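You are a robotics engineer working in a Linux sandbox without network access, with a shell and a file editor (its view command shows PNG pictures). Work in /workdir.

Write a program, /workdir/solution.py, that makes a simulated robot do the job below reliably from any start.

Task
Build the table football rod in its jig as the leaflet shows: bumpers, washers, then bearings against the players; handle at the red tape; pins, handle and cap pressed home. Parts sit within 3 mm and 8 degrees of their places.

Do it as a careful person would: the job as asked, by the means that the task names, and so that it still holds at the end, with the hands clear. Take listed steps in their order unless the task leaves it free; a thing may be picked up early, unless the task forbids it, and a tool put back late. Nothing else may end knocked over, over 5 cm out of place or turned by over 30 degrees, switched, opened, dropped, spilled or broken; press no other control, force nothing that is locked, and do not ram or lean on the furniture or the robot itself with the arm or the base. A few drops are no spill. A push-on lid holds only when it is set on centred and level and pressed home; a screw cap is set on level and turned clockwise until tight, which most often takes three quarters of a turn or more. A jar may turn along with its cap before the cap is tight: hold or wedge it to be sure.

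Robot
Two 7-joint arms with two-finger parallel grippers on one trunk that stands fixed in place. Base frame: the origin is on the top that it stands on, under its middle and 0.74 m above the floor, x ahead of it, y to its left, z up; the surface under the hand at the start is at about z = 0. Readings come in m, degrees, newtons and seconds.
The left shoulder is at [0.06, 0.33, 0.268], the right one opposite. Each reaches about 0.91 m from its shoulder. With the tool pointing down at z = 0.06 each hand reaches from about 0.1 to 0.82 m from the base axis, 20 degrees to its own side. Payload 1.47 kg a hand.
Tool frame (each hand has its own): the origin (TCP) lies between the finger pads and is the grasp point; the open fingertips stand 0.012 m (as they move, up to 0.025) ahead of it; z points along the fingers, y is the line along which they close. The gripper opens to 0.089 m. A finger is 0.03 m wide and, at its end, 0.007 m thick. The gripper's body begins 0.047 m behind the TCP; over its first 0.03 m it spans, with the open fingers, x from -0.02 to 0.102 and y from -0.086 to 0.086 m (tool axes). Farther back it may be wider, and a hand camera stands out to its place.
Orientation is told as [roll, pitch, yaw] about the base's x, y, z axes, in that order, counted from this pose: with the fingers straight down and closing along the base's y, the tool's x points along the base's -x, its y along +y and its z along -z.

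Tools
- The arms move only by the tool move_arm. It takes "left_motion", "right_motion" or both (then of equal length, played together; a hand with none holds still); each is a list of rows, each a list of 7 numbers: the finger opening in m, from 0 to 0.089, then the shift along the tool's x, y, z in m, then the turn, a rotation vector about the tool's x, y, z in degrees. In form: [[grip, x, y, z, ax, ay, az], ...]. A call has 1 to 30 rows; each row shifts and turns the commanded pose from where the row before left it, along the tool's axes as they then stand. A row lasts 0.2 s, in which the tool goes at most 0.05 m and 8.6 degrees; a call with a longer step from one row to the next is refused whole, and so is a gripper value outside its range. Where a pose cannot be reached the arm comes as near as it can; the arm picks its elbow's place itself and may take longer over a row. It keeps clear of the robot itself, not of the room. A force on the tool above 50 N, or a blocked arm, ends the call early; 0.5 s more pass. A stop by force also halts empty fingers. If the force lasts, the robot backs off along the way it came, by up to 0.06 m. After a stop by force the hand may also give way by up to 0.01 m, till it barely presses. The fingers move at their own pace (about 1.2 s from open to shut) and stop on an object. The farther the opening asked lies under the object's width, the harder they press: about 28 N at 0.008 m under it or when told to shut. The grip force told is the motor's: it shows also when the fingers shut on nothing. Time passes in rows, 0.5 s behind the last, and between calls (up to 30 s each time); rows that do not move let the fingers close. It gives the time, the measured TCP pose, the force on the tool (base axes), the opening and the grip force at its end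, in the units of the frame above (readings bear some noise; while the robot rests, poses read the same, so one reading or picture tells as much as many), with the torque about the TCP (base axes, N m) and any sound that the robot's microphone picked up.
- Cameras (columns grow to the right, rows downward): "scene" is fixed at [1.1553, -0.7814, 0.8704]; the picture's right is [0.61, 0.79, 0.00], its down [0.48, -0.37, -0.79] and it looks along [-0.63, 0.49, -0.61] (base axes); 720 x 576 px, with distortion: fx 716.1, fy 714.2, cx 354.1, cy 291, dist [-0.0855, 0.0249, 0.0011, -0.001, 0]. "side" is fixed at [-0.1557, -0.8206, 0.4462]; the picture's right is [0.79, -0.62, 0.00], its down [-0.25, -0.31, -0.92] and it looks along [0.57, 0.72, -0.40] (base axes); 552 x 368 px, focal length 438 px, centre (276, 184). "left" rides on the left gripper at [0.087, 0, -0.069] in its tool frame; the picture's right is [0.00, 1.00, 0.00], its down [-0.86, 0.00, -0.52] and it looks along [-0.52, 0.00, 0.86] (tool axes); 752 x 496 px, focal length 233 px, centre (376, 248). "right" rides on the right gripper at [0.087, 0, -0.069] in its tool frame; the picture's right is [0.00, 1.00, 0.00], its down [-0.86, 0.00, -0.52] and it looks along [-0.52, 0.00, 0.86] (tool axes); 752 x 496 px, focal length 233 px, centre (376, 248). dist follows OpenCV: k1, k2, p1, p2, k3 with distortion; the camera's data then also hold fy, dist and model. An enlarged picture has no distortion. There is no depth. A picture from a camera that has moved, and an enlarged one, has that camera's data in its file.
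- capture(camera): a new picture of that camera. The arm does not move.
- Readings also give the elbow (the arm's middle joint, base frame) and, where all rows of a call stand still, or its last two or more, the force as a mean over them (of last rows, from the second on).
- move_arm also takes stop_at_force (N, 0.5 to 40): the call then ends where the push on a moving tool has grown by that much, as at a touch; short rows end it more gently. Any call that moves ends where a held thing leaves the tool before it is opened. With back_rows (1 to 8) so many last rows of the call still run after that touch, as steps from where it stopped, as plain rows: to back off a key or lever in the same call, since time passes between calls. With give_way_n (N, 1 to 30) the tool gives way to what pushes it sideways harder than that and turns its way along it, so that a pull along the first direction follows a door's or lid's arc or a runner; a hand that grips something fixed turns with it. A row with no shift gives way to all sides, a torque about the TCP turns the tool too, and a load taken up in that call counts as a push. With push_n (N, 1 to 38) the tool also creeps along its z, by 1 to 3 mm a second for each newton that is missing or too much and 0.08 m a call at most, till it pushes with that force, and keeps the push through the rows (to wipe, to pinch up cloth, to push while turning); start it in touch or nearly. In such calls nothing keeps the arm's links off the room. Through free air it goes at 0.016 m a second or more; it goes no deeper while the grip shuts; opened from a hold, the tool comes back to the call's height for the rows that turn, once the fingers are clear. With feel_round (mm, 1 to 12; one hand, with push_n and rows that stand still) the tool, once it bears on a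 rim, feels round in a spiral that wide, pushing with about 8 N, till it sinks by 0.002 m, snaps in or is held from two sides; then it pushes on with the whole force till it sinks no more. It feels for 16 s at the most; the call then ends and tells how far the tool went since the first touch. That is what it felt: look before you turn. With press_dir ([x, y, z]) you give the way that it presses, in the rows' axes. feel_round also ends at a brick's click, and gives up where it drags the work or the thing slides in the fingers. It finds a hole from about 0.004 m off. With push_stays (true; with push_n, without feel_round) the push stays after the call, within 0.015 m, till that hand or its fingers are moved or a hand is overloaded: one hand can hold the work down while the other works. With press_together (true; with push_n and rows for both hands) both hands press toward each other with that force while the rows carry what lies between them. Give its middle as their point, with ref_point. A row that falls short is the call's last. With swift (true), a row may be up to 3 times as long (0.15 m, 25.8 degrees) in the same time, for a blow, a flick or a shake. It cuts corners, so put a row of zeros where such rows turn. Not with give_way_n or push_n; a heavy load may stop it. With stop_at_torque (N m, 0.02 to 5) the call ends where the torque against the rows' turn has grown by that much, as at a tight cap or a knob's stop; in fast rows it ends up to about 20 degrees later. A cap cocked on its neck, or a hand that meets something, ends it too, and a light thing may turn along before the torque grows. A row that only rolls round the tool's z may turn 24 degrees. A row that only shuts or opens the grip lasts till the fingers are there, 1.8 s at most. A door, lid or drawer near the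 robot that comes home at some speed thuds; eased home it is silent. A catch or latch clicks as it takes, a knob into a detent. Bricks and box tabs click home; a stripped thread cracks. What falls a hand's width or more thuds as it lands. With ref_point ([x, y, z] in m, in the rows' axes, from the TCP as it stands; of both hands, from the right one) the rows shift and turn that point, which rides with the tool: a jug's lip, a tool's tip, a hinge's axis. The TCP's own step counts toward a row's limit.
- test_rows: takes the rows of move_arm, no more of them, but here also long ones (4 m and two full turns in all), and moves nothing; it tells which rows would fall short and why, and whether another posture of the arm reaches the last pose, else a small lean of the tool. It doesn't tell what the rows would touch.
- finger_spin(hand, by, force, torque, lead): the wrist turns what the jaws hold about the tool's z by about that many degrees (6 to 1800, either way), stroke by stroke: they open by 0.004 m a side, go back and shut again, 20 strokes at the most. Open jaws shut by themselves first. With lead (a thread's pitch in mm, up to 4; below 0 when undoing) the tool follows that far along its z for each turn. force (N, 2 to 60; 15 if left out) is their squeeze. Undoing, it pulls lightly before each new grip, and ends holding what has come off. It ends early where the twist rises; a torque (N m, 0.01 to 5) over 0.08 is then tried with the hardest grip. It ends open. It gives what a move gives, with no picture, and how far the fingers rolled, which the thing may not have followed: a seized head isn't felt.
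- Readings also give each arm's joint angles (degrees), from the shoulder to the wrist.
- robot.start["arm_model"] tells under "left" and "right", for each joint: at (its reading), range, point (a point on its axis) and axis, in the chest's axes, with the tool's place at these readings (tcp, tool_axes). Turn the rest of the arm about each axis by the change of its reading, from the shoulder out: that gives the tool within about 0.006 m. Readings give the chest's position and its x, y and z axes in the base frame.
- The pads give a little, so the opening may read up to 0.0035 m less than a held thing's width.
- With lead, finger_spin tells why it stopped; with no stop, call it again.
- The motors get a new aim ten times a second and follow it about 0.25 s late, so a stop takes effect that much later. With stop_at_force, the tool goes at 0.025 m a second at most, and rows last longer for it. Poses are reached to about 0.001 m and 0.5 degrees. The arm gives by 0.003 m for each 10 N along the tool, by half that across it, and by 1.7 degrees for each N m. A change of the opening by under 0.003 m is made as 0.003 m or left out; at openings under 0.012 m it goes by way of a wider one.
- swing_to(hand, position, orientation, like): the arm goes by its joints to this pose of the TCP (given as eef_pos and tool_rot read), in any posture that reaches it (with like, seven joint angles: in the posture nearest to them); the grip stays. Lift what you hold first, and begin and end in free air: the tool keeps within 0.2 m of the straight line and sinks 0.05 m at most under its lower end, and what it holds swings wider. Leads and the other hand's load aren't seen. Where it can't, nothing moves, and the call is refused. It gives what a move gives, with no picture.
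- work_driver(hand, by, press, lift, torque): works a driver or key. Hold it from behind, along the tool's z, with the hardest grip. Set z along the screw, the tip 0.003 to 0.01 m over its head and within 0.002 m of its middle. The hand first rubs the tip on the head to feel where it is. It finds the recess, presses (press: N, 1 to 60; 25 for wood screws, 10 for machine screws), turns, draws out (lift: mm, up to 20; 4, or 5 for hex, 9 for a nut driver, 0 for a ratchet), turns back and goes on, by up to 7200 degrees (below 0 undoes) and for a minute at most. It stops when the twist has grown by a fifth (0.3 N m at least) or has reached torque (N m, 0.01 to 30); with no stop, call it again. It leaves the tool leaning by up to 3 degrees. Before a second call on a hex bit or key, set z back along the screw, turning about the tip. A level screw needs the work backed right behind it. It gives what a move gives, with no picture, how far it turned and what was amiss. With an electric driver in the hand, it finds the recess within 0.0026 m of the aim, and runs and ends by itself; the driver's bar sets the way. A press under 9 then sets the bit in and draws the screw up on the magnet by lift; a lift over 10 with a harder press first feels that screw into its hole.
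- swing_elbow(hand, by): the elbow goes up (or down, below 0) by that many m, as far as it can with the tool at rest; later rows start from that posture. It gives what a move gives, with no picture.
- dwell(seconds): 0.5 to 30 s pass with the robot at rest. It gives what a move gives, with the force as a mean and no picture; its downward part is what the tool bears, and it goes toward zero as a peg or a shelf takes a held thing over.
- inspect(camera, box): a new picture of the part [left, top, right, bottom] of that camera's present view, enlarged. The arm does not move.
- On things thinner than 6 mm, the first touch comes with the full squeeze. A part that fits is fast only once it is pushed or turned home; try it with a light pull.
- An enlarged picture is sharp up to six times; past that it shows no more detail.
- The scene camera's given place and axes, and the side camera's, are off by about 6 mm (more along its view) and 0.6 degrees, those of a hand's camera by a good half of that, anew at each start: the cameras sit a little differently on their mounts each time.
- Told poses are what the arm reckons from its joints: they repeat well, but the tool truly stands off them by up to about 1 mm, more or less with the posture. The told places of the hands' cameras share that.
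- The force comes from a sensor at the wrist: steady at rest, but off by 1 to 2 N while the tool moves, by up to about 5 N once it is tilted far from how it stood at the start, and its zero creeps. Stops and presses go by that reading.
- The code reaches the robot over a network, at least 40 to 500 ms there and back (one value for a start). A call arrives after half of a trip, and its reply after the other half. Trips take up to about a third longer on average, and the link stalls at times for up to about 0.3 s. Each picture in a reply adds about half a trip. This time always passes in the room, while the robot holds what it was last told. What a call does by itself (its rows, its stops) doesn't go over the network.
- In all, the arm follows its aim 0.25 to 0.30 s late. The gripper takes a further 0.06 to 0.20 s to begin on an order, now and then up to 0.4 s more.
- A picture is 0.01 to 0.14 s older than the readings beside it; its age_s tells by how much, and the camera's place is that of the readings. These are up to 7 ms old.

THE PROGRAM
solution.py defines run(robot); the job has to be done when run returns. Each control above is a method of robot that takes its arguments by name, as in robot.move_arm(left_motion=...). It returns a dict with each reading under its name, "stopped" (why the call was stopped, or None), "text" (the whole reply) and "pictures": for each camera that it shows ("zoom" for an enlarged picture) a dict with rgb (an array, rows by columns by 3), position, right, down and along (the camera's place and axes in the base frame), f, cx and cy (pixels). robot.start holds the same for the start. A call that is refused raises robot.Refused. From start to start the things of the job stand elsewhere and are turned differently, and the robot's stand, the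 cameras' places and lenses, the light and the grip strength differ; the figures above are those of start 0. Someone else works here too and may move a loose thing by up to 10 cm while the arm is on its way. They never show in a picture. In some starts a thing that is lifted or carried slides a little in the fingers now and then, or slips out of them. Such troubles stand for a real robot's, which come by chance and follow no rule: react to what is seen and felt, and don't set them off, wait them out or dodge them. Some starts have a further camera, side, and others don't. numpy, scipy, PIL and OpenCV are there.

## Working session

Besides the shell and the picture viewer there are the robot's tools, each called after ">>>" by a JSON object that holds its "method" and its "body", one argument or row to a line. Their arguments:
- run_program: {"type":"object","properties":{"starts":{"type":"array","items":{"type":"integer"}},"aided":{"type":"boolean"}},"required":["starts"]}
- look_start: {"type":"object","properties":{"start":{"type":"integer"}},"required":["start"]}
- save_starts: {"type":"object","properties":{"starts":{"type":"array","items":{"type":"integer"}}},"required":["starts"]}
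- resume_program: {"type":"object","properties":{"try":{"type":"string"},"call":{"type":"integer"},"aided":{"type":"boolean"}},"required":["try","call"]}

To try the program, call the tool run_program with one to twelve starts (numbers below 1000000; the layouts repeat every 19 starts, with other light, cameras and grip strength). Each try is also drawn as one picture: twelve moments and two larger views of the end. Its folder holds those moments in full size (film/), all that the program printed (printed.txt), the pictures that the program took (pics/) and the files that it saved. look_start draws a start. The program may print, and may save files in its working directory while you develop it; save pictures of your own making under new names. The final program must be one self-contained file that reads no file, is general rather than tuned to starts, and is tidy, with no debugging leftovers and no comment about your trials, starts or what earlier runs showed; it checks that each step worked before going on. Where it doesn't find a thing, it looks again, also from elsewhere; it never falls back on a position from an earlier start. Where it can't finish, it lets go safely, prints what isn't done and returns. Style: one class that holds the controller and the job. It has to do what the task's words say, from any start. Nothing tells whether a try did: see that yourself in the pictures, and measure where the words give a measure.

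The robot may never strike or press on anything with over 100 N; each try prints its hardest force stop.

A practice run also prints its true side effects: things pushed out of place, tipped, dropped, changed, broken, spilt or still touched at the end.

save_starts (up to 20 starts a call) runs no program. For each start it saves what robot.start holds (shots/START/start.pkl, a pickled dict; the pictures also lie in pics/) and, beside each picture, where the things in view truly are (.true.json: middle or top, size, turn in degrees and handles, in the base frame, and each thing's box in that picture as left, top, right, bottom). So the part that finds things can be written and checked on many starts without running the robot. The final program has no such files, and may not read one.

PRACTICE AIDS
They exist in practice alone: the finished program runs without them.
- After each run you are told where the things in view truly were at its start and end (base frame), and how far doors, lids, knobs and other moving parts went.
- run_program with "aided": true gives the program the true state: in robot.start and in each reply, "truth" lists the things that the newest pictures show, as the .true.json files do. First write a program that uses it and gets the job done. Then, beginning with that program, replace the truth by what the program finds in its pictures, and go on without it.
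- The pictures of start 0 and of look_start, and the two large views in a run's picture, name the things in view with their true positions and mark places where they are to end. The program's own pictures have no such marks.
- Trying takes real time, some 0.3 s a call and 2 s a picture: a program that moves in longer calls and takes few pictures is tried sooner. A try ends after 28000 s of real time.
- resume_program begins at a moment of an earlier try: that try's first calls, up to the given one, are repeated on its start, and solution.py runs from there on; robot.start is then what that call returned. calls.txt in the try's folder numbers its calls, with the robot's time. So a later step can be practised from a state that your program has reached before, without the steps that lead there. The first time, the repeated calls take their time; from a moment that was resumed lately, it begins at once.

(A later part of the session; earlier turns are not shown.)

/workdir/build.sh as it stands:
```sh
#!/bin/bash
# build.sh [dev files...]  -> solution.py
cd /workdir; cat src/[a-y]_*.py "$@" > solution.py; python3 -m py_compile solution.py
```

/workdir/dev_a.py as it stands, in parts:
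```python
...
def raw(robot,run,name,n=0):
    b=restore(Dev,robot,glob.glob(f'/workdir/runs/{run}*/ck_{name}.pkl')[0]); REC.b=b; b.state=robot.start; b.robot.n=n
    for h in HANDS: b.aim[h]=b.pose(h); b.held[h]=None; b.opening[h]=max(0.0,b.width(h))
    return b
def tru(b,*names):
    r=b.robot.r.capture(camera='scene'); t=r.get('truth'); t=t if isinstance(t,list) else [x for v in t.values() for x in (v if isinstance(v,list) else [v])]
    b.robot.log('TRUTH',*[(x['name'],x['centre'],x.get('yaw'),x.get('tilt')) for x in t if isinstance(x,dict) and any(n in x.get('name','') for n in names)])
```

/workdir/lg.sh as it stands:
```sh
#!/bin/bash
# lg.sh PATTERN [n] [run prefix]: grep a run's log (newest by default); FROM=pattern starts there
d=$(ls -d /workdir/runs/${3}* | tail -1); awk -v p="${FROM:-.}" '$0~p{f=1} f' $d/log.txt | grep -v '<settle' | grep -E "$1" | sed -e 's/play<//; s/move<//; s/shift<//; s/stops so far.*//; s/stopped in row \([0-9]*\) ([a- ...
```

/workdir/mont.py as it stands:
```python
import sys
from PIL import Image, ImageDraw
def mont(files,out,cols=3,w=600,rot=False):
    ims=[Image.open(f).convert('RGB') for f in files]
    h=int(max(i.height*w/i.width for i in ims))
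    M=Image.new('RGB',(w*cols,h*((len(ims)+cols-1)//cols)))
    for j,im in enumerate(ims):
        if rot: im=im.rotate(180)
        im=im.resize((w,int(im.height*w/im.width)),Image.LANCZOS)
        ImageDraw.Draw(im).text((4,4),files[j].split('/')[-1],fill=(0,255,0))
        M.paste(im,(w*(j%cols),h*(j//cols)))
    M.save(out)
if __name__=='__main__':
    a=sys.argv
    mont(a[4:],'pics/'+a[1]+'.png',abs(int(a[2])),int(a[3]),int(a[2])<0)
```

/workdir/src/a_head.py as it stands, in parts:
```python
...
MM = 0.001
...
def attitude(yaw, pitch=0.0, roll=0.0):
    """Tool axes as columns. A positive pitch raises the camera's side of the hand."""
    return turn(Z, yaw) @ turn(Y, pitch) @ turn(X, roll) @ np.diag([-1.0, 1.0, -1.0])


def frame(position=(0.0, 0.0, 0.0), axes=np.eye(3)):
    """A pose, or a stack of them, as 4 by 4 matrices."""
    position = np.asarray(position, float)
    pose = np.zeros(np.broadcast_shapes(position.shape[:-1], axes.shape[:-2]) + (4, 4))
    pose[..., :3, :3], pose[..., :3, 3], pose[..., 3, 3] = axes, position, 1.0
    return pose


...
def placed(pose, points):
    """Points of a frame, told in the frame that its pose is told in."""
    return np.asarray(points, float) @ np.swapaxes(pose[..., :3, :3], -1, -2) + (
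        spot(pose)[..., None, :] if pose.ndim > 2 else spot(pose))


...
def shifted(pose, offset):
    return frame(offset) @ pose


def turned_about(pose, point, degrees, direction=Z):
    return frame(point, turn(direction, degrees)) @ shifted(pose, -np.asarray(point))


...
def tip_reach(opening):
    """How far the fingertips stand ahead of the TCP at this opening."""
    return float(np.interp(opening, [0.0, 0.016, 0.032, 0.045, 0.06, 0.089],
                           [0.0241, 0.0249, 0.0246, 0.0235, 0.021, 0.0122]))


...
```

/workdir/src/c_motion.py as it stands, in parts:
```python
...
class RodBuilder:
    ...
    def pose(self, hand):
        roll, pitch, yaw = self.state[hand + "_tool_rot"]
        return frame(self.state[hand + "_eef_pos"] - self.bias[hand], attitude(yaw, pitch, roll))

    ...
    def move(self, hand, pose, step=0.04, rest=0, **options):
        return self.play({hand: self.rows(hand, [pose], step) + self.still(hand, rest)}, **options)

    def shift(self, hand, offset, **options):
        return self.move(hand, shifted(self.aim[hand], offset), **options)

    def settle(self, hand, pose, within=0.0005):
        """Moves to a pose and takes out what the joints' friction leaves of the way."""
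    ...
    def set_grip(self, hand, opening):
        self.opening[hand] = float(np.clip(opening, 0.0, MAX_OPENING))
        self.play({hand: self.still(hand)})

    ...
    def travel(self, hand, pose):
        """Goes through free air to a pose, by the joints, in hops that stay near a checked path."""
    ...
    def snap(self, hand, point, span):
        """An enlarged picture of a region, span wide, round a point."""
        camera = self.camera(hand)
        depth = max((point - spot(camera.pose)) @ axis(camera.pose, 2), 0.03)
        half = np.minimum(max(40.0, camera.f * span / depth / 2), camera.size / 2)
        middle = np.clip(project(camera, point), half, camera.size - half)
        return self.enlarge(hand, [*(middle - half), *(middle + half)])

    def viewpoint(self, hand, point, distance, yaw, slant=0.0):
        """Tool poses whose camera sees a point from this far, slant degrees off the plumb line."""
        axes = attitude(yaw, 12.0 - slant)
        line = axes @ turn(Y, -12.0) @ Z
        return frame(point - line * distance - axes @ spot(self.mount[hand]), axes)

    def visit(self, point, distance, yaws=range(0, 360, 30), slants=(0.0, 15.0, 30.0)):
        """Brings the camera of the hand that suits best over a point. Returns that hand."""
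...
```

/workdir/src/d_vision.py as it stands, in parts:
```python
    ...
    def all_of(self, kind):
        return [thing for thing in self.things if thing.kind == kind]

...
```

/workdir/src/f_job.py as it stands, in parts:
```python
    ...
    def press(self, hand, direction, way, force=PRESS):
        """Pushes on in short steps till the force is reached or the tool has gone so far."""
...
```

>>> {"method": "resume_program", "body": {
  "try": "028_start0",
  "call": 1038,
  "aided": true
}}

```text
start 0: the program ran to its end; ended at 1547 s after 27 calls; force stops 0; side effects: none; picture: runs/029_start0/film.png
truly, at the start (base frame, m): football player middle [0.297, 0.191, 0.013], turned -80.0 degrees; player chest middle [0.409, -0.06, 0.007], turned 160.0 degrees; football player middle [0.39, 0.269, 0.013], turned -92.0 degrees; player chest middle [0.125, 0.084, 0.007], turned 155.0 degrees; football player middle [0.366, 0.362, 0.013], turned -84.0 degrees; player chest middle [0.454, -0.184, 0.007], turned 79.0 degrees; player rod middle [0.188, -0.07, 0.022], turned 90.0 degrees; rod bumper middle [0.405, -0.27, 0.019], turned 90.0 degrees; rod bumper middle [0.473, -0.27, 0.019], turned 90.0 degrees; rod washer middle [0.405, -0.318, 0.021], turned 90.0 degrees; rod washer middle [0.473, -0.318, 0.021], turned 90.0 degrees; rod bearing middle [0.405, -0.366, 0.025], turned -126.0 degrees; rod bearing middle [0.473, -0.366, 0.025], turned -126.0 degrees; end cap middle [0.473, -0.439, 0.017], turned -90.0 degrees; push pin middle [0.572, -0.318, 0.004], turned 173.0 degrees; push pin middle [0.611, -0.364, 0.004], turned 61.0 degrees
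truly, at the end (base frame, m): football player middle [0.296, -0.071, 0.043], turned -90.0 degrees; player chest middle [0.31, -0.071, 0.053], turned -90.0 degrees; football player middle [0.296, -0.241, 0.043], turned -90.0 degrees; player chest middle [0.309, 0.099, 0.053], turned 90.0 degrees; football player middle [0.296, 0.099, 0.043], turned -90.0 degrees; player chest middle [0.31, -0.24, 0.053], turned -90.0 degrees; player rod middle [0.31, -0.071, 0.045], turned 0.0 degrees; rod bumper middle [0.31, -0.272, 0.045], turned 0.0 degrees; rod bumper middle [0.31, 0.131, 0.045], turned -180.0 degrees; rod washer middle [0.31, -0.285, 0.045], turned 0.0 degrees; rod washer middle [0.31, 0.144, 0.045], turned -180.0 degrees; rod bearing middle [0.31, 0.161, 0.045], turned 0.0 degrees; rod bearing middle [0.31, -0.302, 0.045], turned 0.0 degrees; end cap middle [0.31, 0.363, 0.045], turned -180.0 degrees; push pin middle [0.31, 0.099, 0.05], turned -59.0 degrees; push pin middle [0.31, -0.241, 0.05], turned -76.0 degrees
```

```bash
cd /workdir; W=200 CUT=head ./lg.sh "." 40 029; ls runs/029*/k*
```

```text
TRUTH ('player rod',[0.31,-0.071,0.045],0,90) ('end cap',[0.31,0.363,0.045],180.0,90)
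1039 1528s shift  L p[310.1,393.4,61.0] r[0.2,-0.1,90.2] F[-0.9,-0.1,0.1] w0.0/23   
1040 1528s shift  L p[310.5,393.5,55.3] r[0.2,-0.1,90.1] F[-0.4,-0.1,0.1] w0.0/23   
1041 1530s shift <4.0N> L p[310.2,389.6,55.1] r[0.2,-0.1,90.1] F[-0.8,1.1,-0.1] w0.0/22  STOP r7
1042 1531s shift  L p[310.0,389.6,55.2] r[0.1,-0.2,90.2] F[-0.3,2.9,0.1] w0.0/22   
1043 1532s shift  L p[310.2,389.5,55.2] r[0.2,-0.2,90.2] F[-1.1,5.4,0.2] w0.0/22   
1044 1533s shift  L p[310.3,389.3,55.3] r[0.1,-0.3,90.2] F[-1.0,8.3,0.3] w0.0/22   
1045 1534s shift  L p[310.5,389.1,55.6] r[0.1,-0.4,90.3] F[-1.5,13.5,0] w0.0/22   
TRUTH ('player rod',[0.31,-0.072,0.046],0,90) ('end cap',[0.31,0.363,0.045],180.0,90)
1046 1535s shift  L p[310.6,389.2,55.4] r[0,-0.3,90.3] F[-0.9,11.8,0.1] w0.0/22   
1047 1536s shift  L p[310.9,389.0,55.5] r[0,-0.4,90.4] F[-1.4,16.6,0.2] w0.0/22   
1048 1537s shift  L p[311.0,388.9,55.7] r[-0.1,-0.5,90.5] F[-1.0,19.6,0] w0.0/22   
1049 1538s shift  L p[311.0,388.8,55.5] r[-0.2,-0.5,90.5] F[-0.9,22.8,0.4] w0.0/22   
TRUTH ('player rod',[0.31,-0.072,0.046],0,90) ('end cap',[0.311,0.363,0.045],-180.0,90)
1050 1539s shift  L p[310.9,388.7,55.5] r[-0.3,-0.5,90.6] F[-0.4,25.7,0.6] w0.0/22   
1051 1540s shift  L p[310.8,388.7,55.5] r[-0.2,-0.5,90.6] F[-0.3,25.7,0.7] w0.0/21   
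1052 1540s shift  L p[310.4,388.5,55.8] r[-0.3,-0.6,90.7] F[0.2,28.6,0.4] w0.0/22   
1053 1541s shift  L p[310.5,388.3,55.5] r[-0.4,-0.6,90.8] F[-0.9,33.8,1.2] w0.0/22   
TRUTH ('player rod',[0.31,-0.072,0.046],0,90) ('end cap',[0.31,0.362,0.045],180.0,90)
1054 1542s shift  L p[310.5,388.2,55.5] r[-0.4,-0.6,90.8] F[-0.6,34.0,1.3] w0.0/21   
1055 1543s shift  L p[310.4,388.1,55.6] r[-0.5,-0.7,90.8] F[-0.7,37.2,1.2] w0.0/22   
1056 1544s shift  L p[310.6,388.0,55.6] r[-0.5,-0.6,90.7] F[-1.4,44.1,1.5] w0.0/22   
TRUTH ('player rod',[0.31,-0.072,0.046],-1.0,90) ('end cap',[0.31,0.362,0.045],-180.0,90)
1057 inspect scene peek<_run_code<_run_module_as_main
1058 inspect side peek<_run_code<_run_module_as_main
1059 1546s _run_code  L p[310.3,394.0,55.9] r[-0.7,-0.6,90.4] F[-1.1,0.2,0.1] w0.0/23   
TRUTH ('player rod',[0.31,-0.071,0.045],0,90) ('end cap',[0.31,0.363,0.045],-180.0,90)
runs/029_start0/k1057_scene.png
runs/029_start0/k1058_side.png
```

```bash
cd /workdir; grep -h -i heard runs/02[4-9]*/log.txt | cut -c1-60,130-220 | tail -12; FROM="^1045" W=150 CUT=head ./lg.sh "fe|fit cap" 24 028; python3 mont.py m0 2 600 runs/029*/k*.png
```

```text
1105 1610s play<move<shift<press<push_home  R p[310.0, -563.p | stops so far: 2, the hardest at 50 N
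1111 1616s play<move<shift<press<push_home  R p[309.1, -564.ap
1046 1535s set_grip<fit_on_end<fe  L p[312.3,393.0,113.2] r[-0.6,-0.8,90.4] F[-0.5,-0.5,0.3] w49.9/0   
   fit cap v[93] m0.76 [311.4,363.0,46.0] h-90.0 d [0.7,1.4,0] [0,0,0]
   fit cap v[93] m0.76 [311.4,363.0,46.0] h-90.0 d [0.7,1.4,0] [0,0,0]
1048 inspect scene peek<fe
1049 1537s set_grip<fe  L p[312.3,393.0,113.2] r[-0.6,-0.8,90.4] F[-0.7,-0.4,0.2] w43.9/0   
1050 1540s swing<travel<fe  L p[312.5,378.6,109.8] r[-0.6,0.3,-179.8] F[-0.8,-0.3,0.2] w43.9/0 q[-11,-34,1,168,0,45,-10]  
1051 1542s swing<travel<fe  L p[311.6,363.0,105.9] r[0,0.0,-90.0] F[-1.2,-0.2,0.2] w43.9/0 q[-8,-34,1,169,1,45,82]  
1052 1543s travel<fe  L p[311.6,363.1,105.9] r[0,0.0,-90.1] F[-1.2,-0.1,0.2] w43.9/0   
1054 1546s set_grip<fe  L p[311.2,363.1,65.8] r[0,0.0,-90.1] F[-0.9,0.3,0.3] w22.8/22   
1055 1547s fe  L p[311.4,364.6,66.0] r[0,0.0,-90.1] F[-0.9,0.3,0.1] w22.8/22   
1056 1548s fe  L p[311.8,365.4,66.0] r[-0.1,0,-90.1] F[-1.3,-0.4,0.5] w22.8/22   
1057 1548s fe  L p[311.1,366.0,66.0] r[0,0.0,-90.1] F[-0.7,0.3,0.3] w22.8/22   
1058 1549s fe  L p[311.7,366.9,65.8] r[-0.1,0,-90.1] F[-0.9,0,0.3] w22.8/23   
1059 1551s set_grip<fe  L p[311.7,366.9,65.8] r[-0.1,0,-90.1] F[-1.0,-0.1,0.3] w43.9/0   
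1060 1552s fe  L p[311.1,367.5,116.3] r[0,0.0,-90.1] F[-0.8,0.2,0.6] w43.9/0   
1061 1554s swing<travel<park<pick<fetch  L p[286.3,502.1,190.5] r[0,-0.1,-104.9] F[-0.9,0,0.3] w43.9/0 q[-37,-36,0,155,0,61,38]  
1062 1555s swing<travel<park<pick<fetch  L p[179.5,600.6,270.4] r[0,-0.2,-119.9] F[-0.9,-0.3,0.3] w43.9/0 q[-66,-36,0,142,0,74,-6]  
1063 1556s travel<park<pick<fetch  L p[179.6,600.6,270.6] r[0,-0.1,-120.0] F[-0.8,-0.2,0.1] w43.9/0   
1064 1558s set_grip<pick<fetch<thread  R p[180.3,-600.3,270.0] r[0,0.0,120.1] F[-0.2,0.3,0.6] w49.7/0   
1065 1560s swing<travel<pick<fetch<thread  R p[404.4,-457.1,88.2] r[0.1,-0.2,-89.9] F[0,0.4,0.7] w49.7/0 q[-22,-5,2,149,0,36,-110]  
1066 1561s travel<pick<fetch<thread  R p[404.3,-457.3,88.4] r[0.2,-0.2,-90.1] F[0,0.4,0.9] w49.7/0   
1075 1569s pick<fetch <6.0N> R p[404.3,-464.9,56.6] r[0,-0.1,-90.1] F[0,0.5,1.1] w49.7/0   
1077 1572s pick<fetch <5.0N> R p[404.0,-464.0,37.9] r[0,-0.1,-90.1] F[0.3,0.5,0.8] w49.7/0   
1085 1580s set_grip<pick<fetch<thread  R p[404.4,-464.9,39.0] r[0.1,-0.1,-90.1] F[0,0.3,1.2] w28.1/17   
```

View /workdir/pics/m0.png

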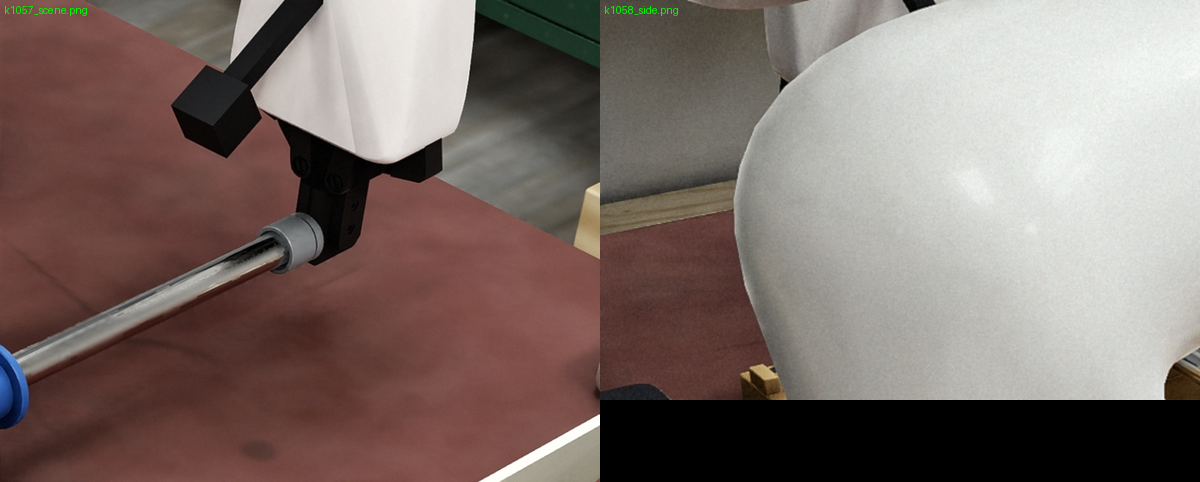

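```bash
cd /workdir; cat > dev_r.py <<'E'
def run(robot):
    b=raw(robot,'028','handle',1038); h='left'; b.opening[h]=0.0
    b.shift(h,Y*0.004); fork=b.aim[h]; b.shift(h,Z*0.05); b.set_grip(h,0.04)
    c=np.array([.3102,.3635,.0455])
    def push():
        b.set_grip(h,0.0); b.travel(h,shifted(fork,Z*0.05+Y*0.004)); b.settle(h,shifted(fork,-Z*0.004+Y*0.004)); b.shift(h,-Y*0.012,step=0.001,stop_at_force=4.0)
        b.press(h,-Y,0.01,26.0); tru(b,'cap','player rod'); b.move(h,shifted(b.pose(h),Y*0.006),step=0.005); b.shift(h,Z*0.05); b.set_grip(h,0.04)
    def roll(a0,a1):
        up=frame(c+Z*(tip_reach(.022)-.005),attitude(90.0))
        t0,t1=[turned_about(up,c,a,Y) for a in (a0,a1)]
        b.travel(h,shifted(t0,Z*0.04)); b.settle(h,t0); b.set_grip(h,0.014)
        for a in np.linspace(a0,a1,5)[1:]: b.move(h,turned_about(up,c,a,Y))
        tru(b,'cap','player rod'); b.set_grip(h,0.04); b.shift(h,Z*0.05)
    roll(20,0); push()
    roll(10,0); push()
E
./build.sh dev.py dev_a.py dev_r.py
```

```text
(no output)
```

>>> {"method": "resume_program", "body": {
  "try": "028_start0",
  "call": 1038,
  "aided": true
}}

```text
start 0: the program ran to its end; ended at 1592 s after 59 calls; force stops 0; side effects: none; picture: runs/030_start0/film.png
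truly, at the start (base frame, m): football player middle [0.297, 0.191, 0.013], turned -80.0 degrees; player chest middle [0.409, -0.06, 0.007], turned 160.0 degrees; football player middle [0.39, 0.269, 0.013], turned -92.0 degrees; player chest middle [0.125, 0.084, 0.007], turned 155.0 degrees; football player middle [0.366, 0.362, 0.013], turned -84.0 degrees; player chest middle [0.454, -0.184, 0.007], turned 79.0 degrees; player rod middle [0.188, -0.07, 0.022], turned 90.0 degrees; rod bumper middle [0.405, -0.27, 0.019], turned 90.0 degrees; rod bumper middle [0.473, -0.27, 0.019], turned 90.0 degrees; rod washer middle [0.405, -0.318, 0.021], turned 90.0 degrees; rod washer middle [0.473, -0.318, 0.021], turned 90.0 degrees; rod bearing middle [0.405, -0.366, 0.025], turned -126.0 degrees; rod bearing middle [0.473, -0.366, 0.025], turned -126.0 degrees; end cap middle [0.473, -0.439, 0.017], turned -90.0 degrees; push pin middle [0.572, -0.318, 0.004], turned 173.0 degrees; push pin middle [0.611, -0.364, 0.004], turned 61.0 degrees
truly, at the end (base frame, m): football player middle [0.296, -0.071, 0.043], turned -90.0 degrees; player chest middle [0.31, -0.071, 0.053], turned -90.0 degrees; football player middle [0.295, -0.241, 0.043], turned -90.0 degrees; player chest middle [0.31, 0.099, 0.053], turned 90.0 degrees; football player middle [0.297, 0.099, 0.043], turned -90.0 degrees; player chest middle [0.309, -0.24, 0.053], turned -91.0 degrees; player rod middle [0.31, -0.071, 0.046], turned 0.0 degrees; rod bumper middle [0.309, -0.272, 0.045], turned 0.0 degrees; rod bumper middle [0.31, 0.131, 0.045], turned -180.0 degrees; rod washer middle [0.31, 0.144, 0.045], turned 180.0 degrees; rod bearing middle [0.31, 0.161, 0.045], turned 0.0 degrees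; rod bearing middle [0.309, -0.302, 0.045], turned 0.0 degrees; end cap middle [0.311, 0.363, 0.045], turned -1.0 degrees; push pin middle [0.311, 0.099, 0.05], turned -60.0 degrees; push pin middle [0.309, -0.241, 0.05], turned -77.0 degrees; push pin middle [0.31, -0.071, 0.051], turned -44.0 degrees
```

```bash
cd /workdir; W=150 CUT=head ./lg.sh "press|TRUTH|heard|STOP" 40 030; grep -c snap runs/030*/log.txt
```

```text
TRUTH ('player rod',[0.31,-0.071,0.045],0,90) ('end cap',[0.31,0.363,0.045],-1.0,90)
1062 1555s push <4.0N> L p[311.1,389.6,57.7] r[0.1,-0.1,90.0] F[-1.2,0.6,0.3] w0.0/21  STOP r11
1063 1556s press<push  L p[311.5,389.1,58.0] r[0,-0.4,90.1] F[-1.3,13.0,0] w0.0/22   
1064 1557s press<push  L p[311.7,388.8,58.1] r[-0.1,-0.6,90.3] F[-2.7,21.7,0.2] w0.0/22   
1065 1558s press<push  L p[312.0,388.8,58.2] r[-0.1,-0.6,90.3] F[-2.1,21.4,0.3] w0.0/21   
1066 1559s press<push  L p[312.2,388.6,58.5] r[-0.2,-0.7,90.4] F[-2.2,24.6,0.3] w0.0/22   
1067 1559s press<push  L p[312.2,388.4,58.6] r[-0.3,-0.7,90.4] F[-1.6,27.8,0.4] w0.0/22   
TRUTH ('player rod',[0.31,-0.072,0.046],1.0,90) ('end cap',[0.312,0.363,0.046],0,90)
TRUTH ('player rod',[0.31,-0.071,0.046],0,90) ('end cap',[0.31,0.363,0.046],0,90)
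1085 1583s push <4.0N> L p[310.5,389.5,57.3] r[-0.1,-0.1,90.0] F[-0.8,0.7,0.1] w0.0/22  STOP r11
1086 1584s press<push  L p[311.0,389.0,57.4] r[0,-0.3,90.2] F[-2.2,14.2,0.7] w0.0/22   
1087 1585s press<push  L p[311.5,388.8,57.9] r[0,-0.4,90.4] F[-1.6,19.2,0.1] w0.0/22   
1088 1586s press<push  L p[311.6,388.7,57.9] r[-0.1,-0.5,90.5] F[-1.6,22.4,0] w0.0/22   
1089 1586s press<push  L p[311.8,388.6,58.1] r[-0.1,-0.5,90.5] F[-1.3,25.5,0.2] w0.0/22   
1090 1587s press<push  L p[312.0,388.5,58.5] r[-0.2,-0.6,90.6] F[-0.6,28.6,0] w0.0/22   
TRUTH ('player rod',[0.31,-0.072,0.046],1.0,90) ('end cap',[0.312,0.363,0.046],-1.0,90)
0
```

```bash
cd /workdir; ls pics | tr '\n' ' '; echo; for r in 003 004 005 006 007 008 009; do echo $r $(ls runs/${r}_start0 | grep -v -E "calls|film|printed|solution" | tr '\n' ' ' | cut -c1-300) $(ls runs/${r}_start0/pics 2>/dev/null | wc -l); done
```

```text
m.png m0.png m1.png m2.png 
003 a.pkl a.png b.pkl b.png c.pkl c.png d.pkl d.png e.pkl e.png pics 18
004 L0.pkl L0.png L1.pkl L1.png L10.pkl L10.png L11.pkl L11.png L2.pkl L2.png L3.pkl L3.png L4.pkl L4.png L5.pkl L5.png L6.pkl L6.png L7.pkl L7.png L8.pkl L8.png L9.pkl L9.png c.pkl c.png c2.pkl c2.png pics 36
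005 ch_side.pkl ch_side.png ch_side2.pkl ch_side2.png ch_top.pkl ch_top.png pics pins.pkl pins.png pk_side.pkl pk_side.png pk_top.pkl pk_top.png pl_foot.pkl pl_foot.png pl_side.pkl pl_side.png pl_top.pkl pl_top.png pl_top2.pkl pl_top2.png rod_end.pkl rod_end.png rod_mid.pkl rod_mid.png tr_side.pkl tr_si 40
006 pics 10
007 ch_side.pkl ch_side.png ch_side2.pkl ch_side2.png ch_top.pkl ch_top.png pics pins.pkl pins.png pk_side.pkl pk_side.png pk_side2.pkl pk_side2.png pk_top.pkl pk_top.png pl_head.pkl pl_head.png pl_side.pkl pl_side.png pl_top.pkl pl_top.png rest.pkl rest.png rod_end.pkl rod_end.png rod_mid.pkl rod_mid.p 44
008 cal0.pkl cal0.png cal1.pkl cal1.png cal10.pkl cal10.png cal11.pkl cal11.png cal12.pkl cal12.png cal13.pkl cal13.png cal14.pkl cal14.png cal15.pkl cal15.png cal16.pkl cal16.png cal17.pkl cal17.png cal18.pkl cal18.png cal19.pkl cal19.png cal2.pkl cal2.png cal3.pkl cal3.png cal4.pkl cal4.png cal5.pkl c 48
009 g0.pkl g0.png g1.pkl g1.png g2.pkl g2.png g3.pkl g3.png own12.pkl own12.png own30.pkl own30.png pics 20
```

```bash
cd /workdir; ls runs/007_start0/tr* runs/005_start0/tr* | grep png; python3 mont.py m0 3 500 runs/004_start0/L{6,7,8,9,10,11}.png; python3 mont.py m1 2 700 $(ls runs/007_start0/tr*.png | head -4)
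```

```text
runs/005_start0/tr_side.png
runs/005_start0/tr_side2.png
runs/005_start0/tr_top.png
runs/005_start0/tr_top2.png
runs/007_start0/tr_side.png
runs/007_start0/tr_side2.png
runs/007_start0/tr_side3.png
runs/007_start0/tr_top.png
runs/007_start0/tr_top2.png
```

View /workdir/pics/m0.png

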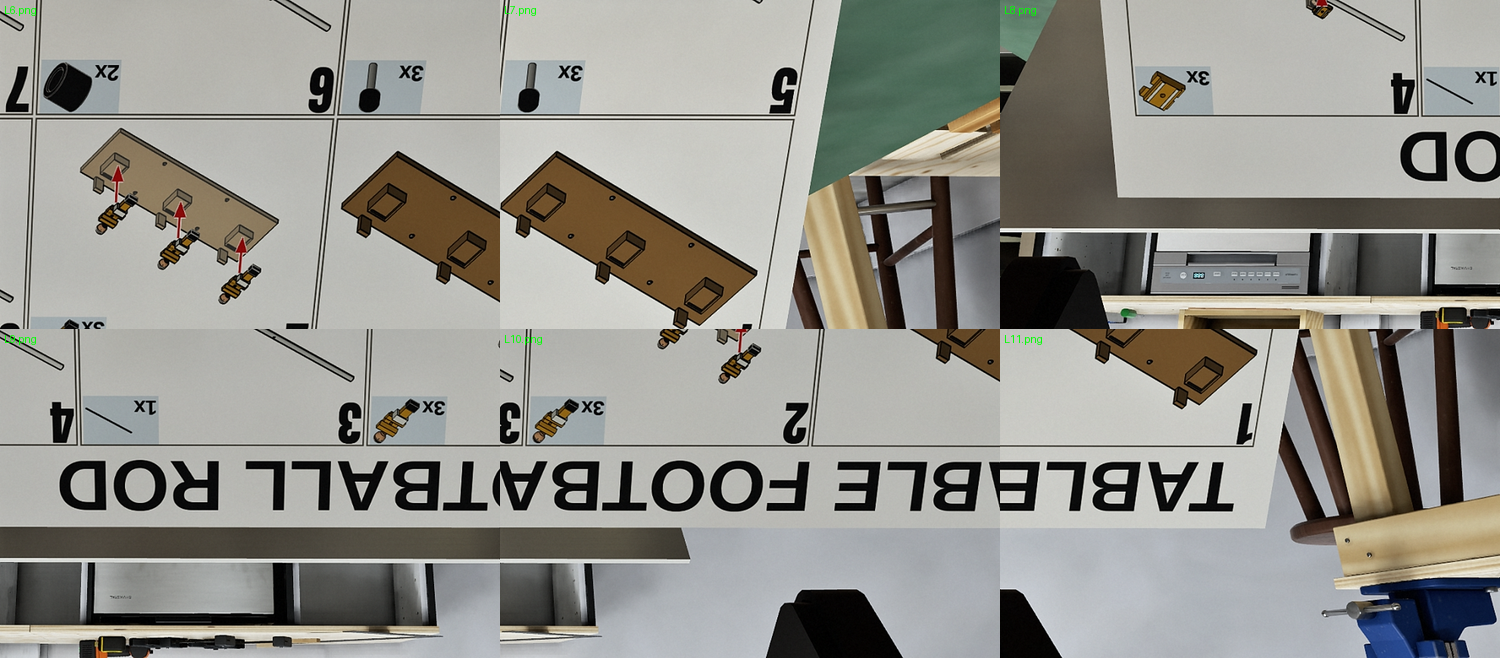

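View /workdir/pics/m1.png

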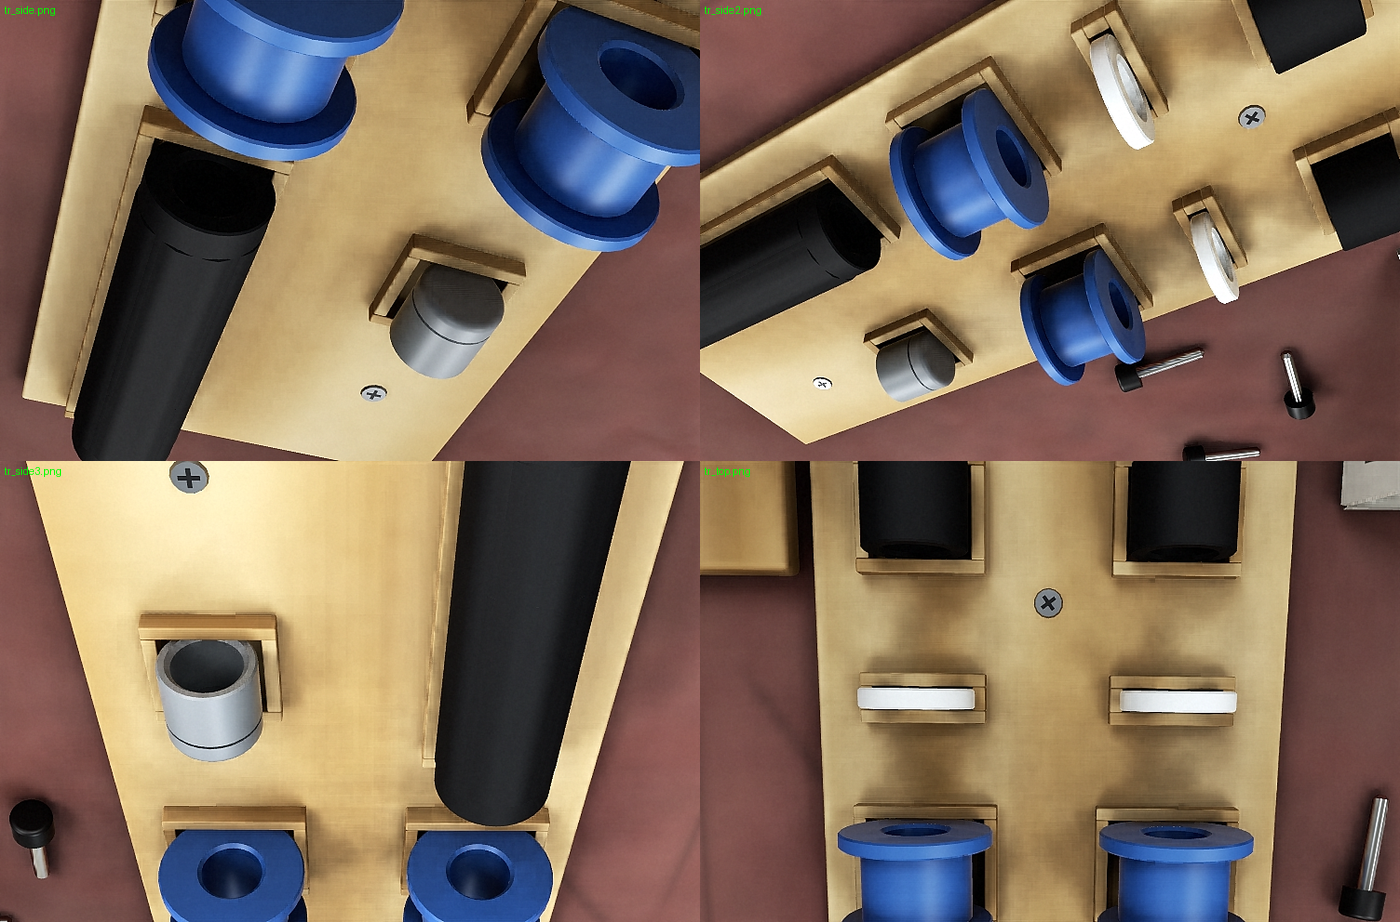

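```bash
cd /workdir; python3 - <<'E'
import cv2,numpy as np
ims=[cv2.resize(cv2.imread(f'runs/004_start0/L{i}.png')[::-1,::-1],(600,395)) for i in (3,2,1,0)]
cv2.imwrite('pics/m0.png',np.vstack([np.hstack(ims[:2]),np.hstack(ims[2:])]))
E
```

```text
(no output)
```

View /workdir/pics/m0.png

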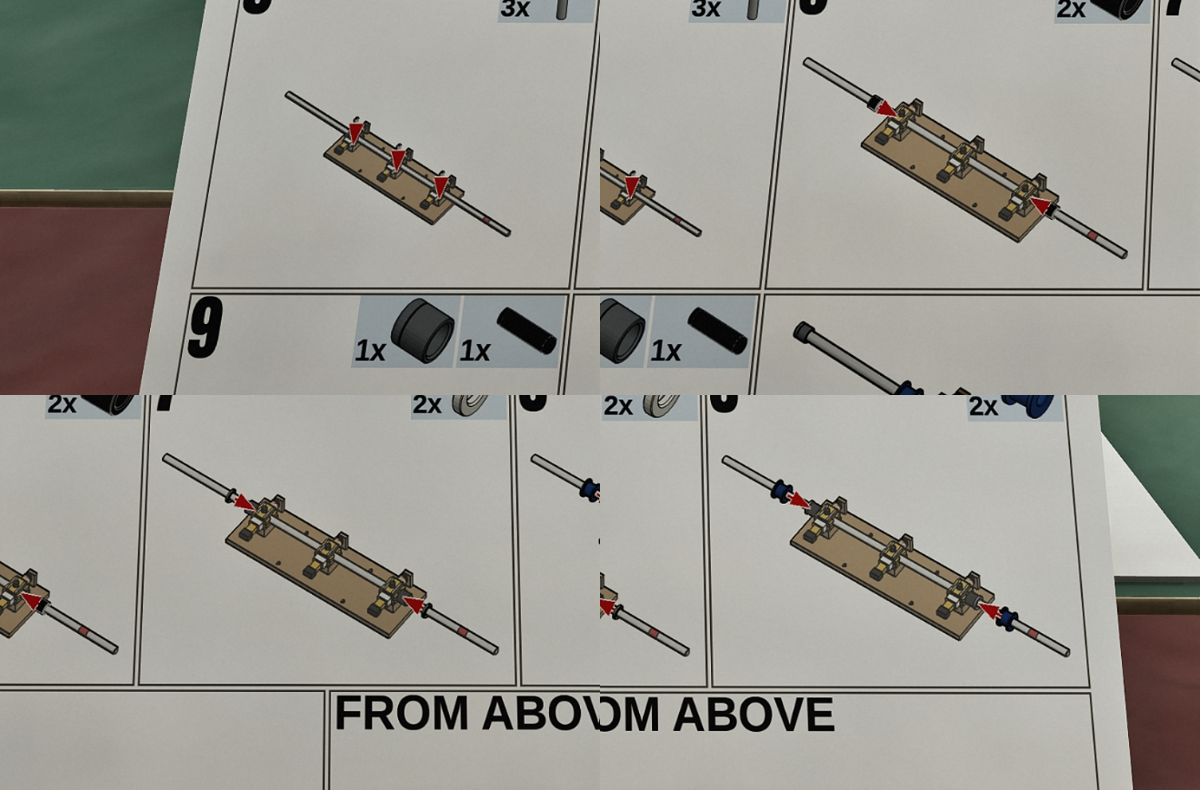

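```bash
cd /workdir; python3 - <<'E'
import cv2,numpy as np
fs=['runs/004_start0/L4.png','runs/004_start0/L5.png','runs/004_start0/c.png','runs/004_start0/c2.png']+[f'runs/003_start0/{c}.png' for c in 'abcde']
ims=[cv2.resize(cv2.imread(f)[::-1,::-1],(420,277)) for f in fs]
cv2.imwrite('pics/m0.png',np.vstack([np.hstack(ims[i:i+3]) for i in (0,3,6)]))
E
```

```text
(no output)
```

View /workdir/pics/m0.png

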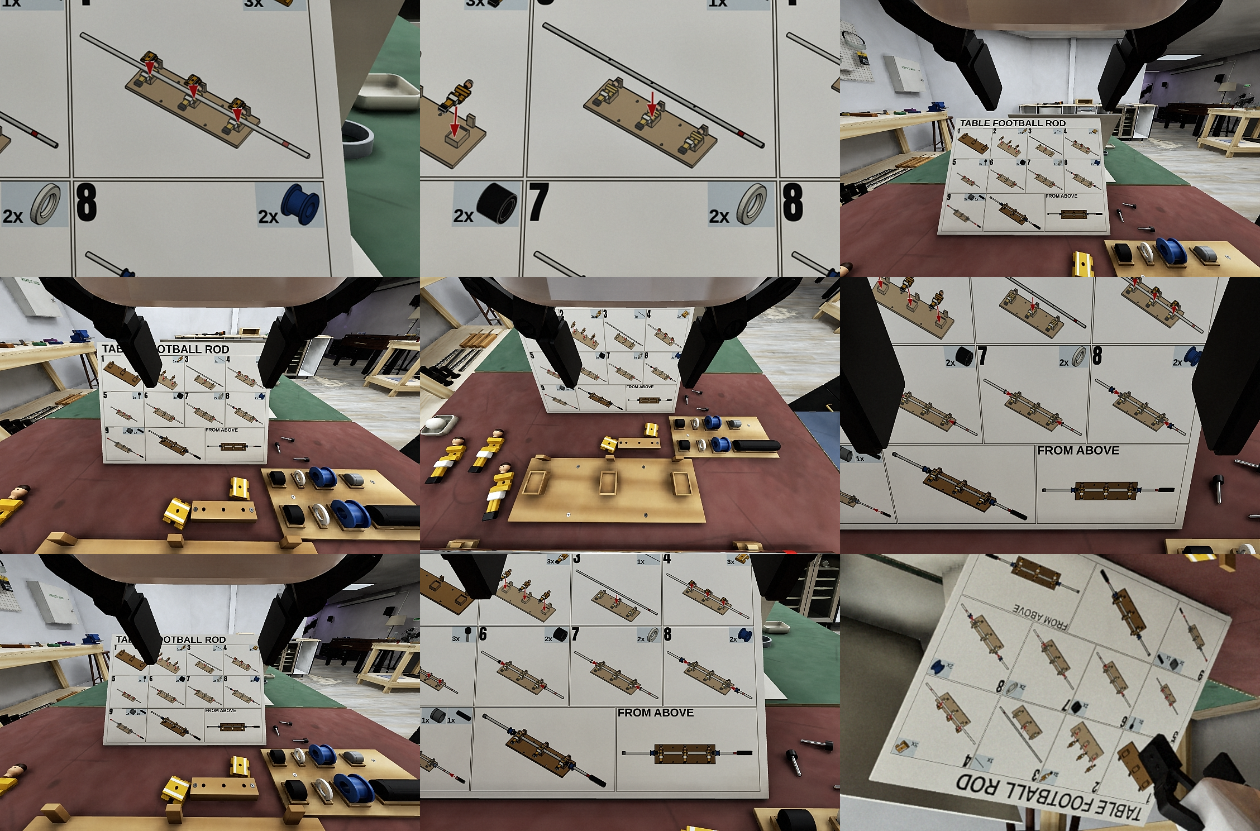

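```bash
cd /workdir; cat > dev_r.py <<'E'
def run(robot):
    b=raw(robot,'028','handle',1038); h='left'; b.opening[h]=0.0
    b.shift(h,Y*0.004); b.shift(h,Z*0.05); b.set_grip(h,0.04)
    lf=b.all_of('leaflet')[0].pose; p=placed(lf,[.022,-.135,.04])
    b.travel('right',b.viewpoint('right',p,0.2,180,50))
    for i,(d,s) in enumerate(((0,.17),(.05,.07),(-.05,.07))): cv2.imwrite(f'k{i}.png',b.snap('right',p+Y*d,s).rgb[::-1,::-1,::-1])
    c=np.array([.3102,.3635,.0455])
    up=frame(c+Z*(tip_reach(.022)-.007),attitude(90.0))
    b.travel(h,shifted(up,Z*0.04)); b.settle(h,up); b.set_grip(h,0.0)
    for dx,dz in ((0,0),(0,1),(0,-1),(1,0),(-1,0)):
        b.settle(h,shifted(up,np.array([dx,4,dz])*MM)); b.shift(h,-Y*0.007,step=0.002); b.press(h,-Y,0.005,24.0); tru(b,'cap','player rod')
        b.move(h,shifted(b.pose(h),Y*0.002),step=0.005)
E
./build.sh dev.py dev_a.py dev_r.py
```

```text
(no output)
```

>>> {"method": "resume_program", "body": {
  "try": "028_start0",
  "call": 1038,
  "aided": true
}}

```text
start 0: the program ran to its end; ended at 1581 s after 55 calls; force stops 0; side effects: foostip is still touched; rod leaflet is still touched; picture: runs/031_start0/film.png
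truly, at the start (base frame, m): football player middle [0.297, 0.191, 0.013], turned -80.0 degrees; player chest middle [0.409, -0.06, 0.007], turned 160.0 degrees; football player middle [0.39, 0.269, 0.013], turned -92.0 degrees; player chest middle [0.125, 0.084, 0.007], turned 155.0 degrees; football player middle [0.366, 0.362, 0.013], turned -84.0 degrees; player chest middle [0.454, -0.184, 0.007], turned 79.0 degrees; player rod middle [0.188, -0.07, 0.022], turned 90.0 degrees; rod bumper middle [0.405, -0.27, 0.019], turned 90.0 degrees; rod bumper middle [0.473, -0.27, 0.019], turned 90.0 degrees; rod washer middle [0.405, -0.318, 0.021], turned 90.0 degrees; rod washer middle [0.473, -0.318, 0.021], turned 90.0 degrees; rod bearing middle [0.405, -0.366, 0.025], turned -126.0 degrees; rod bearing middle [0.473, -0.366, 0.025], turned -126.0 degrees; end cap middle [0.473, -0.439, 0.017], turned -90.0 degrees; push pin middle [0.572, -0.318, 0.004], turned 173.0 degrees; push pin middle [0.611, -0.364, 0.004], turned 61.0 degrees
truly, at the end (base frame, m): football player middle [0.296, -0.071, 0.043], turned -90.0 degrees; player chest middle [0.31, -0.071, 0.053], turned -90.0 degrees; football player middle [0.296, -0.241, 0.043], turned -90.0 degrees; player chest middle [0.31, -0.24, 0.053], turned -91.0 degrees; player rod middle [0.31, -0.071, 0.045], turned 0.0 degrees; rod bumper middle [0.31, -0.272, 0.045], turned 0.0 degrees; rod washer middle [0.31, -0.285, 0.045], turned 0.0 degrees; rod bearing middle [0.31, -0.302, 0.045], turned 0.0 degrees; end cap middle [0.309, 0.365, 0.045], turned -180.0 degrees; push pin middle [0.31, -0.241, 0.05], turned -76.0 degrees; push pin middle [0.31, -0.071, 0.051], turned -44.0 degrees; rod handle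 middle [0.405, -0.467, 0.02], turned 90.0 degrees; table football ball middle [0.465, 0.462, 0.022], turned -89.0 degrees; odds dish middle [0.465, 0.462, 0.009], turned -89.0 degrees; rod leaflet middle [0.634, 0.027, 0.134], turned -88.0 degrees; cabinet leaflet middle [0.833, -0.168, 0.133], turned 90.0 degrees
```

```bash
cd /workdir; W=150 CUT=head ./lg.sh "press|TRUTH|heard|STOP" 40 031; grep -c snap runs/031*/log.txt;  python3 mont.py m0 2 750 runs/031*/k[012].png
```

```text
1054 1544s press  L p[310.7,361.1,63.8] r[0,-0.7,90.4] F[-0.3,18.4,0.2] w22.8/28   
1055 1545s press  L p[310.6,359.0,64.1] r[0,-0.7,90.4] F[-0.4,18.1,-0.1] w22.8/28   
1056 1546s press  L p[310.8,355.9,63.9] r[0.1,-0.6,90.4] F[-1.3,17.6,0.3] w22.8/28   
TRUTH ('player rod',[0.31,-0.072,0.046],0,90) ('end cap',[0.311,0.363,0.046],-179.0,90)
1060 1551s press  L p[310.5,356.8,64.3] r[0.1,0,90.2] F[-0.5,1.1,-0.1] w22.8/28   
1061 1552s press  L p[310.5,355.9,64.0] r[0.1,-0.3,90.4] F[-1.6,11.7,-0.1] w22.8/28   
1062 1553s press  L p[310.3,355.6,64.4] r[-0.1,-0.4,90.4] F[-0.2,16.8,0] w22.8/28   
1063 1554s press  L p[310.5,354.7,64.6] r[0,-0.4,90.4] F[-0.8,17.5,0.2] w22.8/28   
TRUTH ('player rod',[0.31,-0.072,0.046],1.0,90) ('end cap',[0.31,0.363,0.046],-180.0,90)
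1071 1562s press  L p[310.5,358.2,62.5] r[0.2,0,90.3] F[-0.8,1.5,3.5] w22.8/28   
1072 1564s press  L p[310.4,355.1,62.7] r[0.2,-0.2,90.3] F[-0.8,6.4,3.0] w22.8/28   
TRUTH ('player rod',[0.31,-0.071,0.046],-1.0,90) ('end cap',[0.31,0.363,0.044],-179.0,90)
1076 1568s press  L p[311.0,356.4,63.3] r[0.2,-0.2,90.2] F[-1.0,0,0.0] w22.8/28   
1077 1570s press  L p[310.9,355.2,63.3] r[-0.1,-0.2,90.0] F[-2.1,9.7,1.4] w22.8/28   
TRUTH ('player rod',[0.31,-0.071,0.046],0,90) ('end cap',[0.311,0.363,0.045],-179.0,90)
1086 1579s press  L p[309.3,356.7,63.3] r[0,-0.2,90.1] F[-0.7,-0.3,0.3] w22.8/28   
1087 1580s press  L p[309.2,355.1,63.3] r[-0.1,-0.4,90.2] F[-0.8,8.3,0.1] w22.8/28   
TRUTH ('player rod',[0.31,-0.071,0.046],0,90) ('end cap',[0.309,0.363,0.045],-180.0,90)
3
```

View /workdir/pics/m0.png

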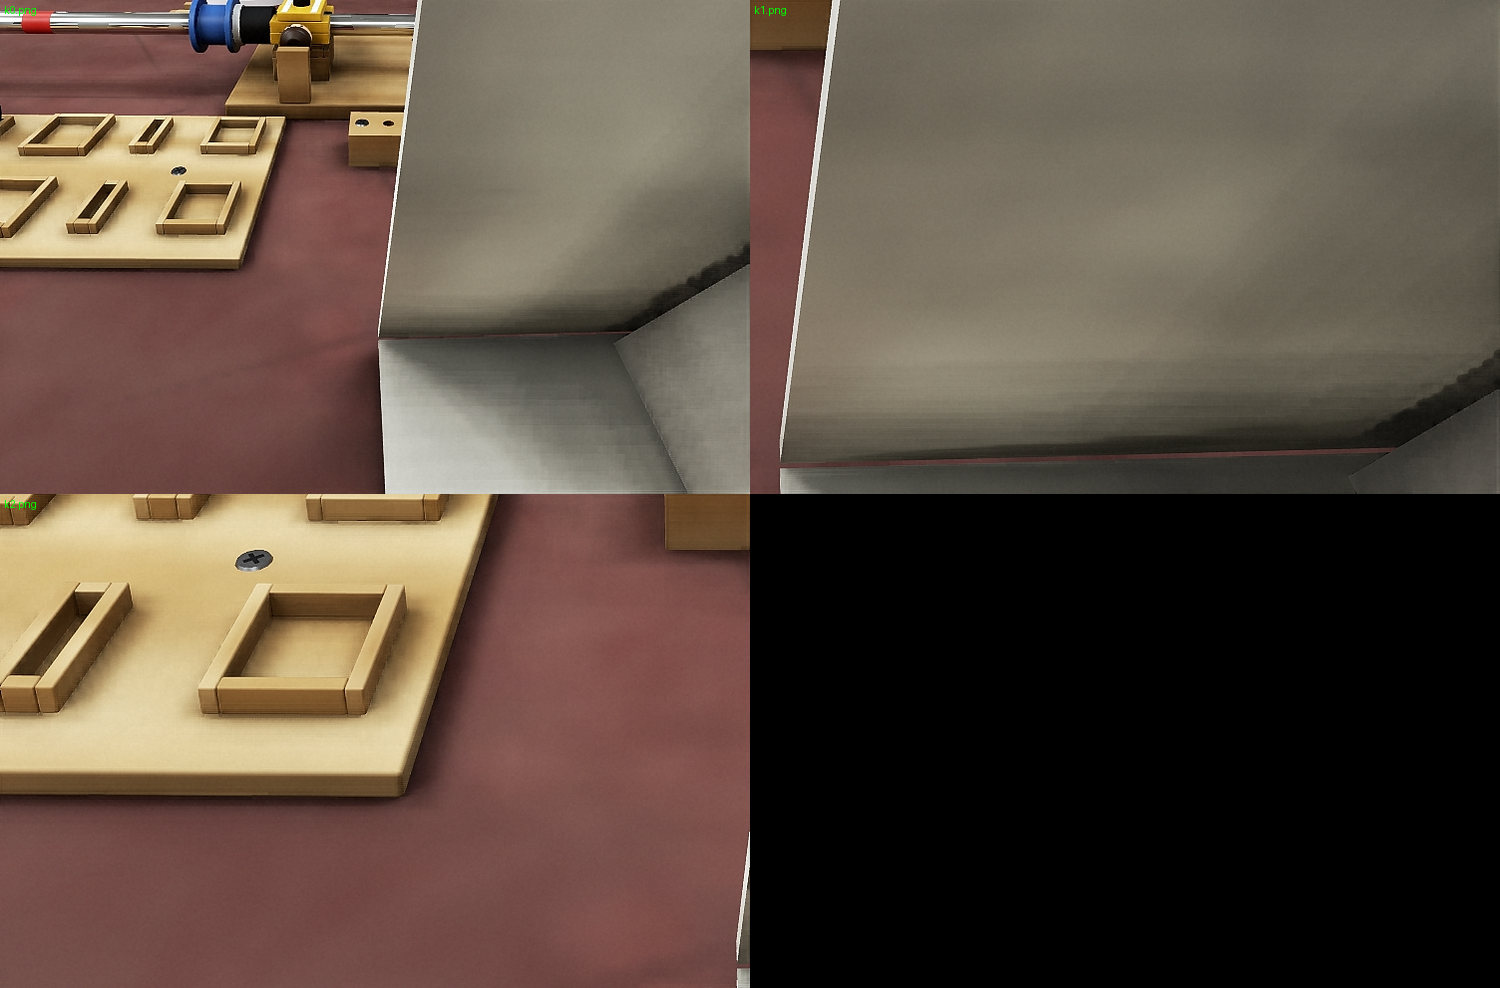

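```bash
cd /workdir; cat > dev_r.py <<'E'
def run(robot):
    b=raw(robot,'028','handle',1038); h='left'; b.opening[h]=0.0
    b.shift(h,Y*0.004); b.shift(h,-Z*0.006); b.shift(h,-Y*0.008,step=0.001,stop_at_force=4.0)
    b.press(h,-Y,0.01,24.0); a=b.aim[h]; c=np.array([.3102,.374,.0455])
    for d in (-Z*3,-Z*6,-Z*3,X*4-Z*3,-X*5-Z*3,-Z*3): b.move(h,shifted(a,d*MM),step=0.001); 
    tru(b,'cap','player rod')
    a=b.aim[h]
    for ax,deg in ((X,3),(X,-3),(X,0),(Z,3),(Z,-3),(Z,0),(Y,8),(Y,-8),(Y,0)): b.move(h,turned_about(a,c,deg,ax),rest=1)
    tru(b,'cap','player rod')
    b.move(h,shifted(b.pose(h),Y*0.006),step=0.005); b.shift(h,Z*0.06)
    lf=b.all_of('leaflet')[0].pose; p=placed(lf,[.022,-.135,.04])
    g=b.visit(p,0.2,(0.0,),(50.0,40.0,60.0))
    if g:
      for i,(d,s) in enumerate(((0,.17),(.04,.07),(-.04,.07))): cv2.imwrite(f'k{i}.png',b.snap(g,p+Y*d,s).rgb[:,:,::-1])
E
./build.sh dev.py dev_a.py dev_r.py
```

```text
(no output)
```

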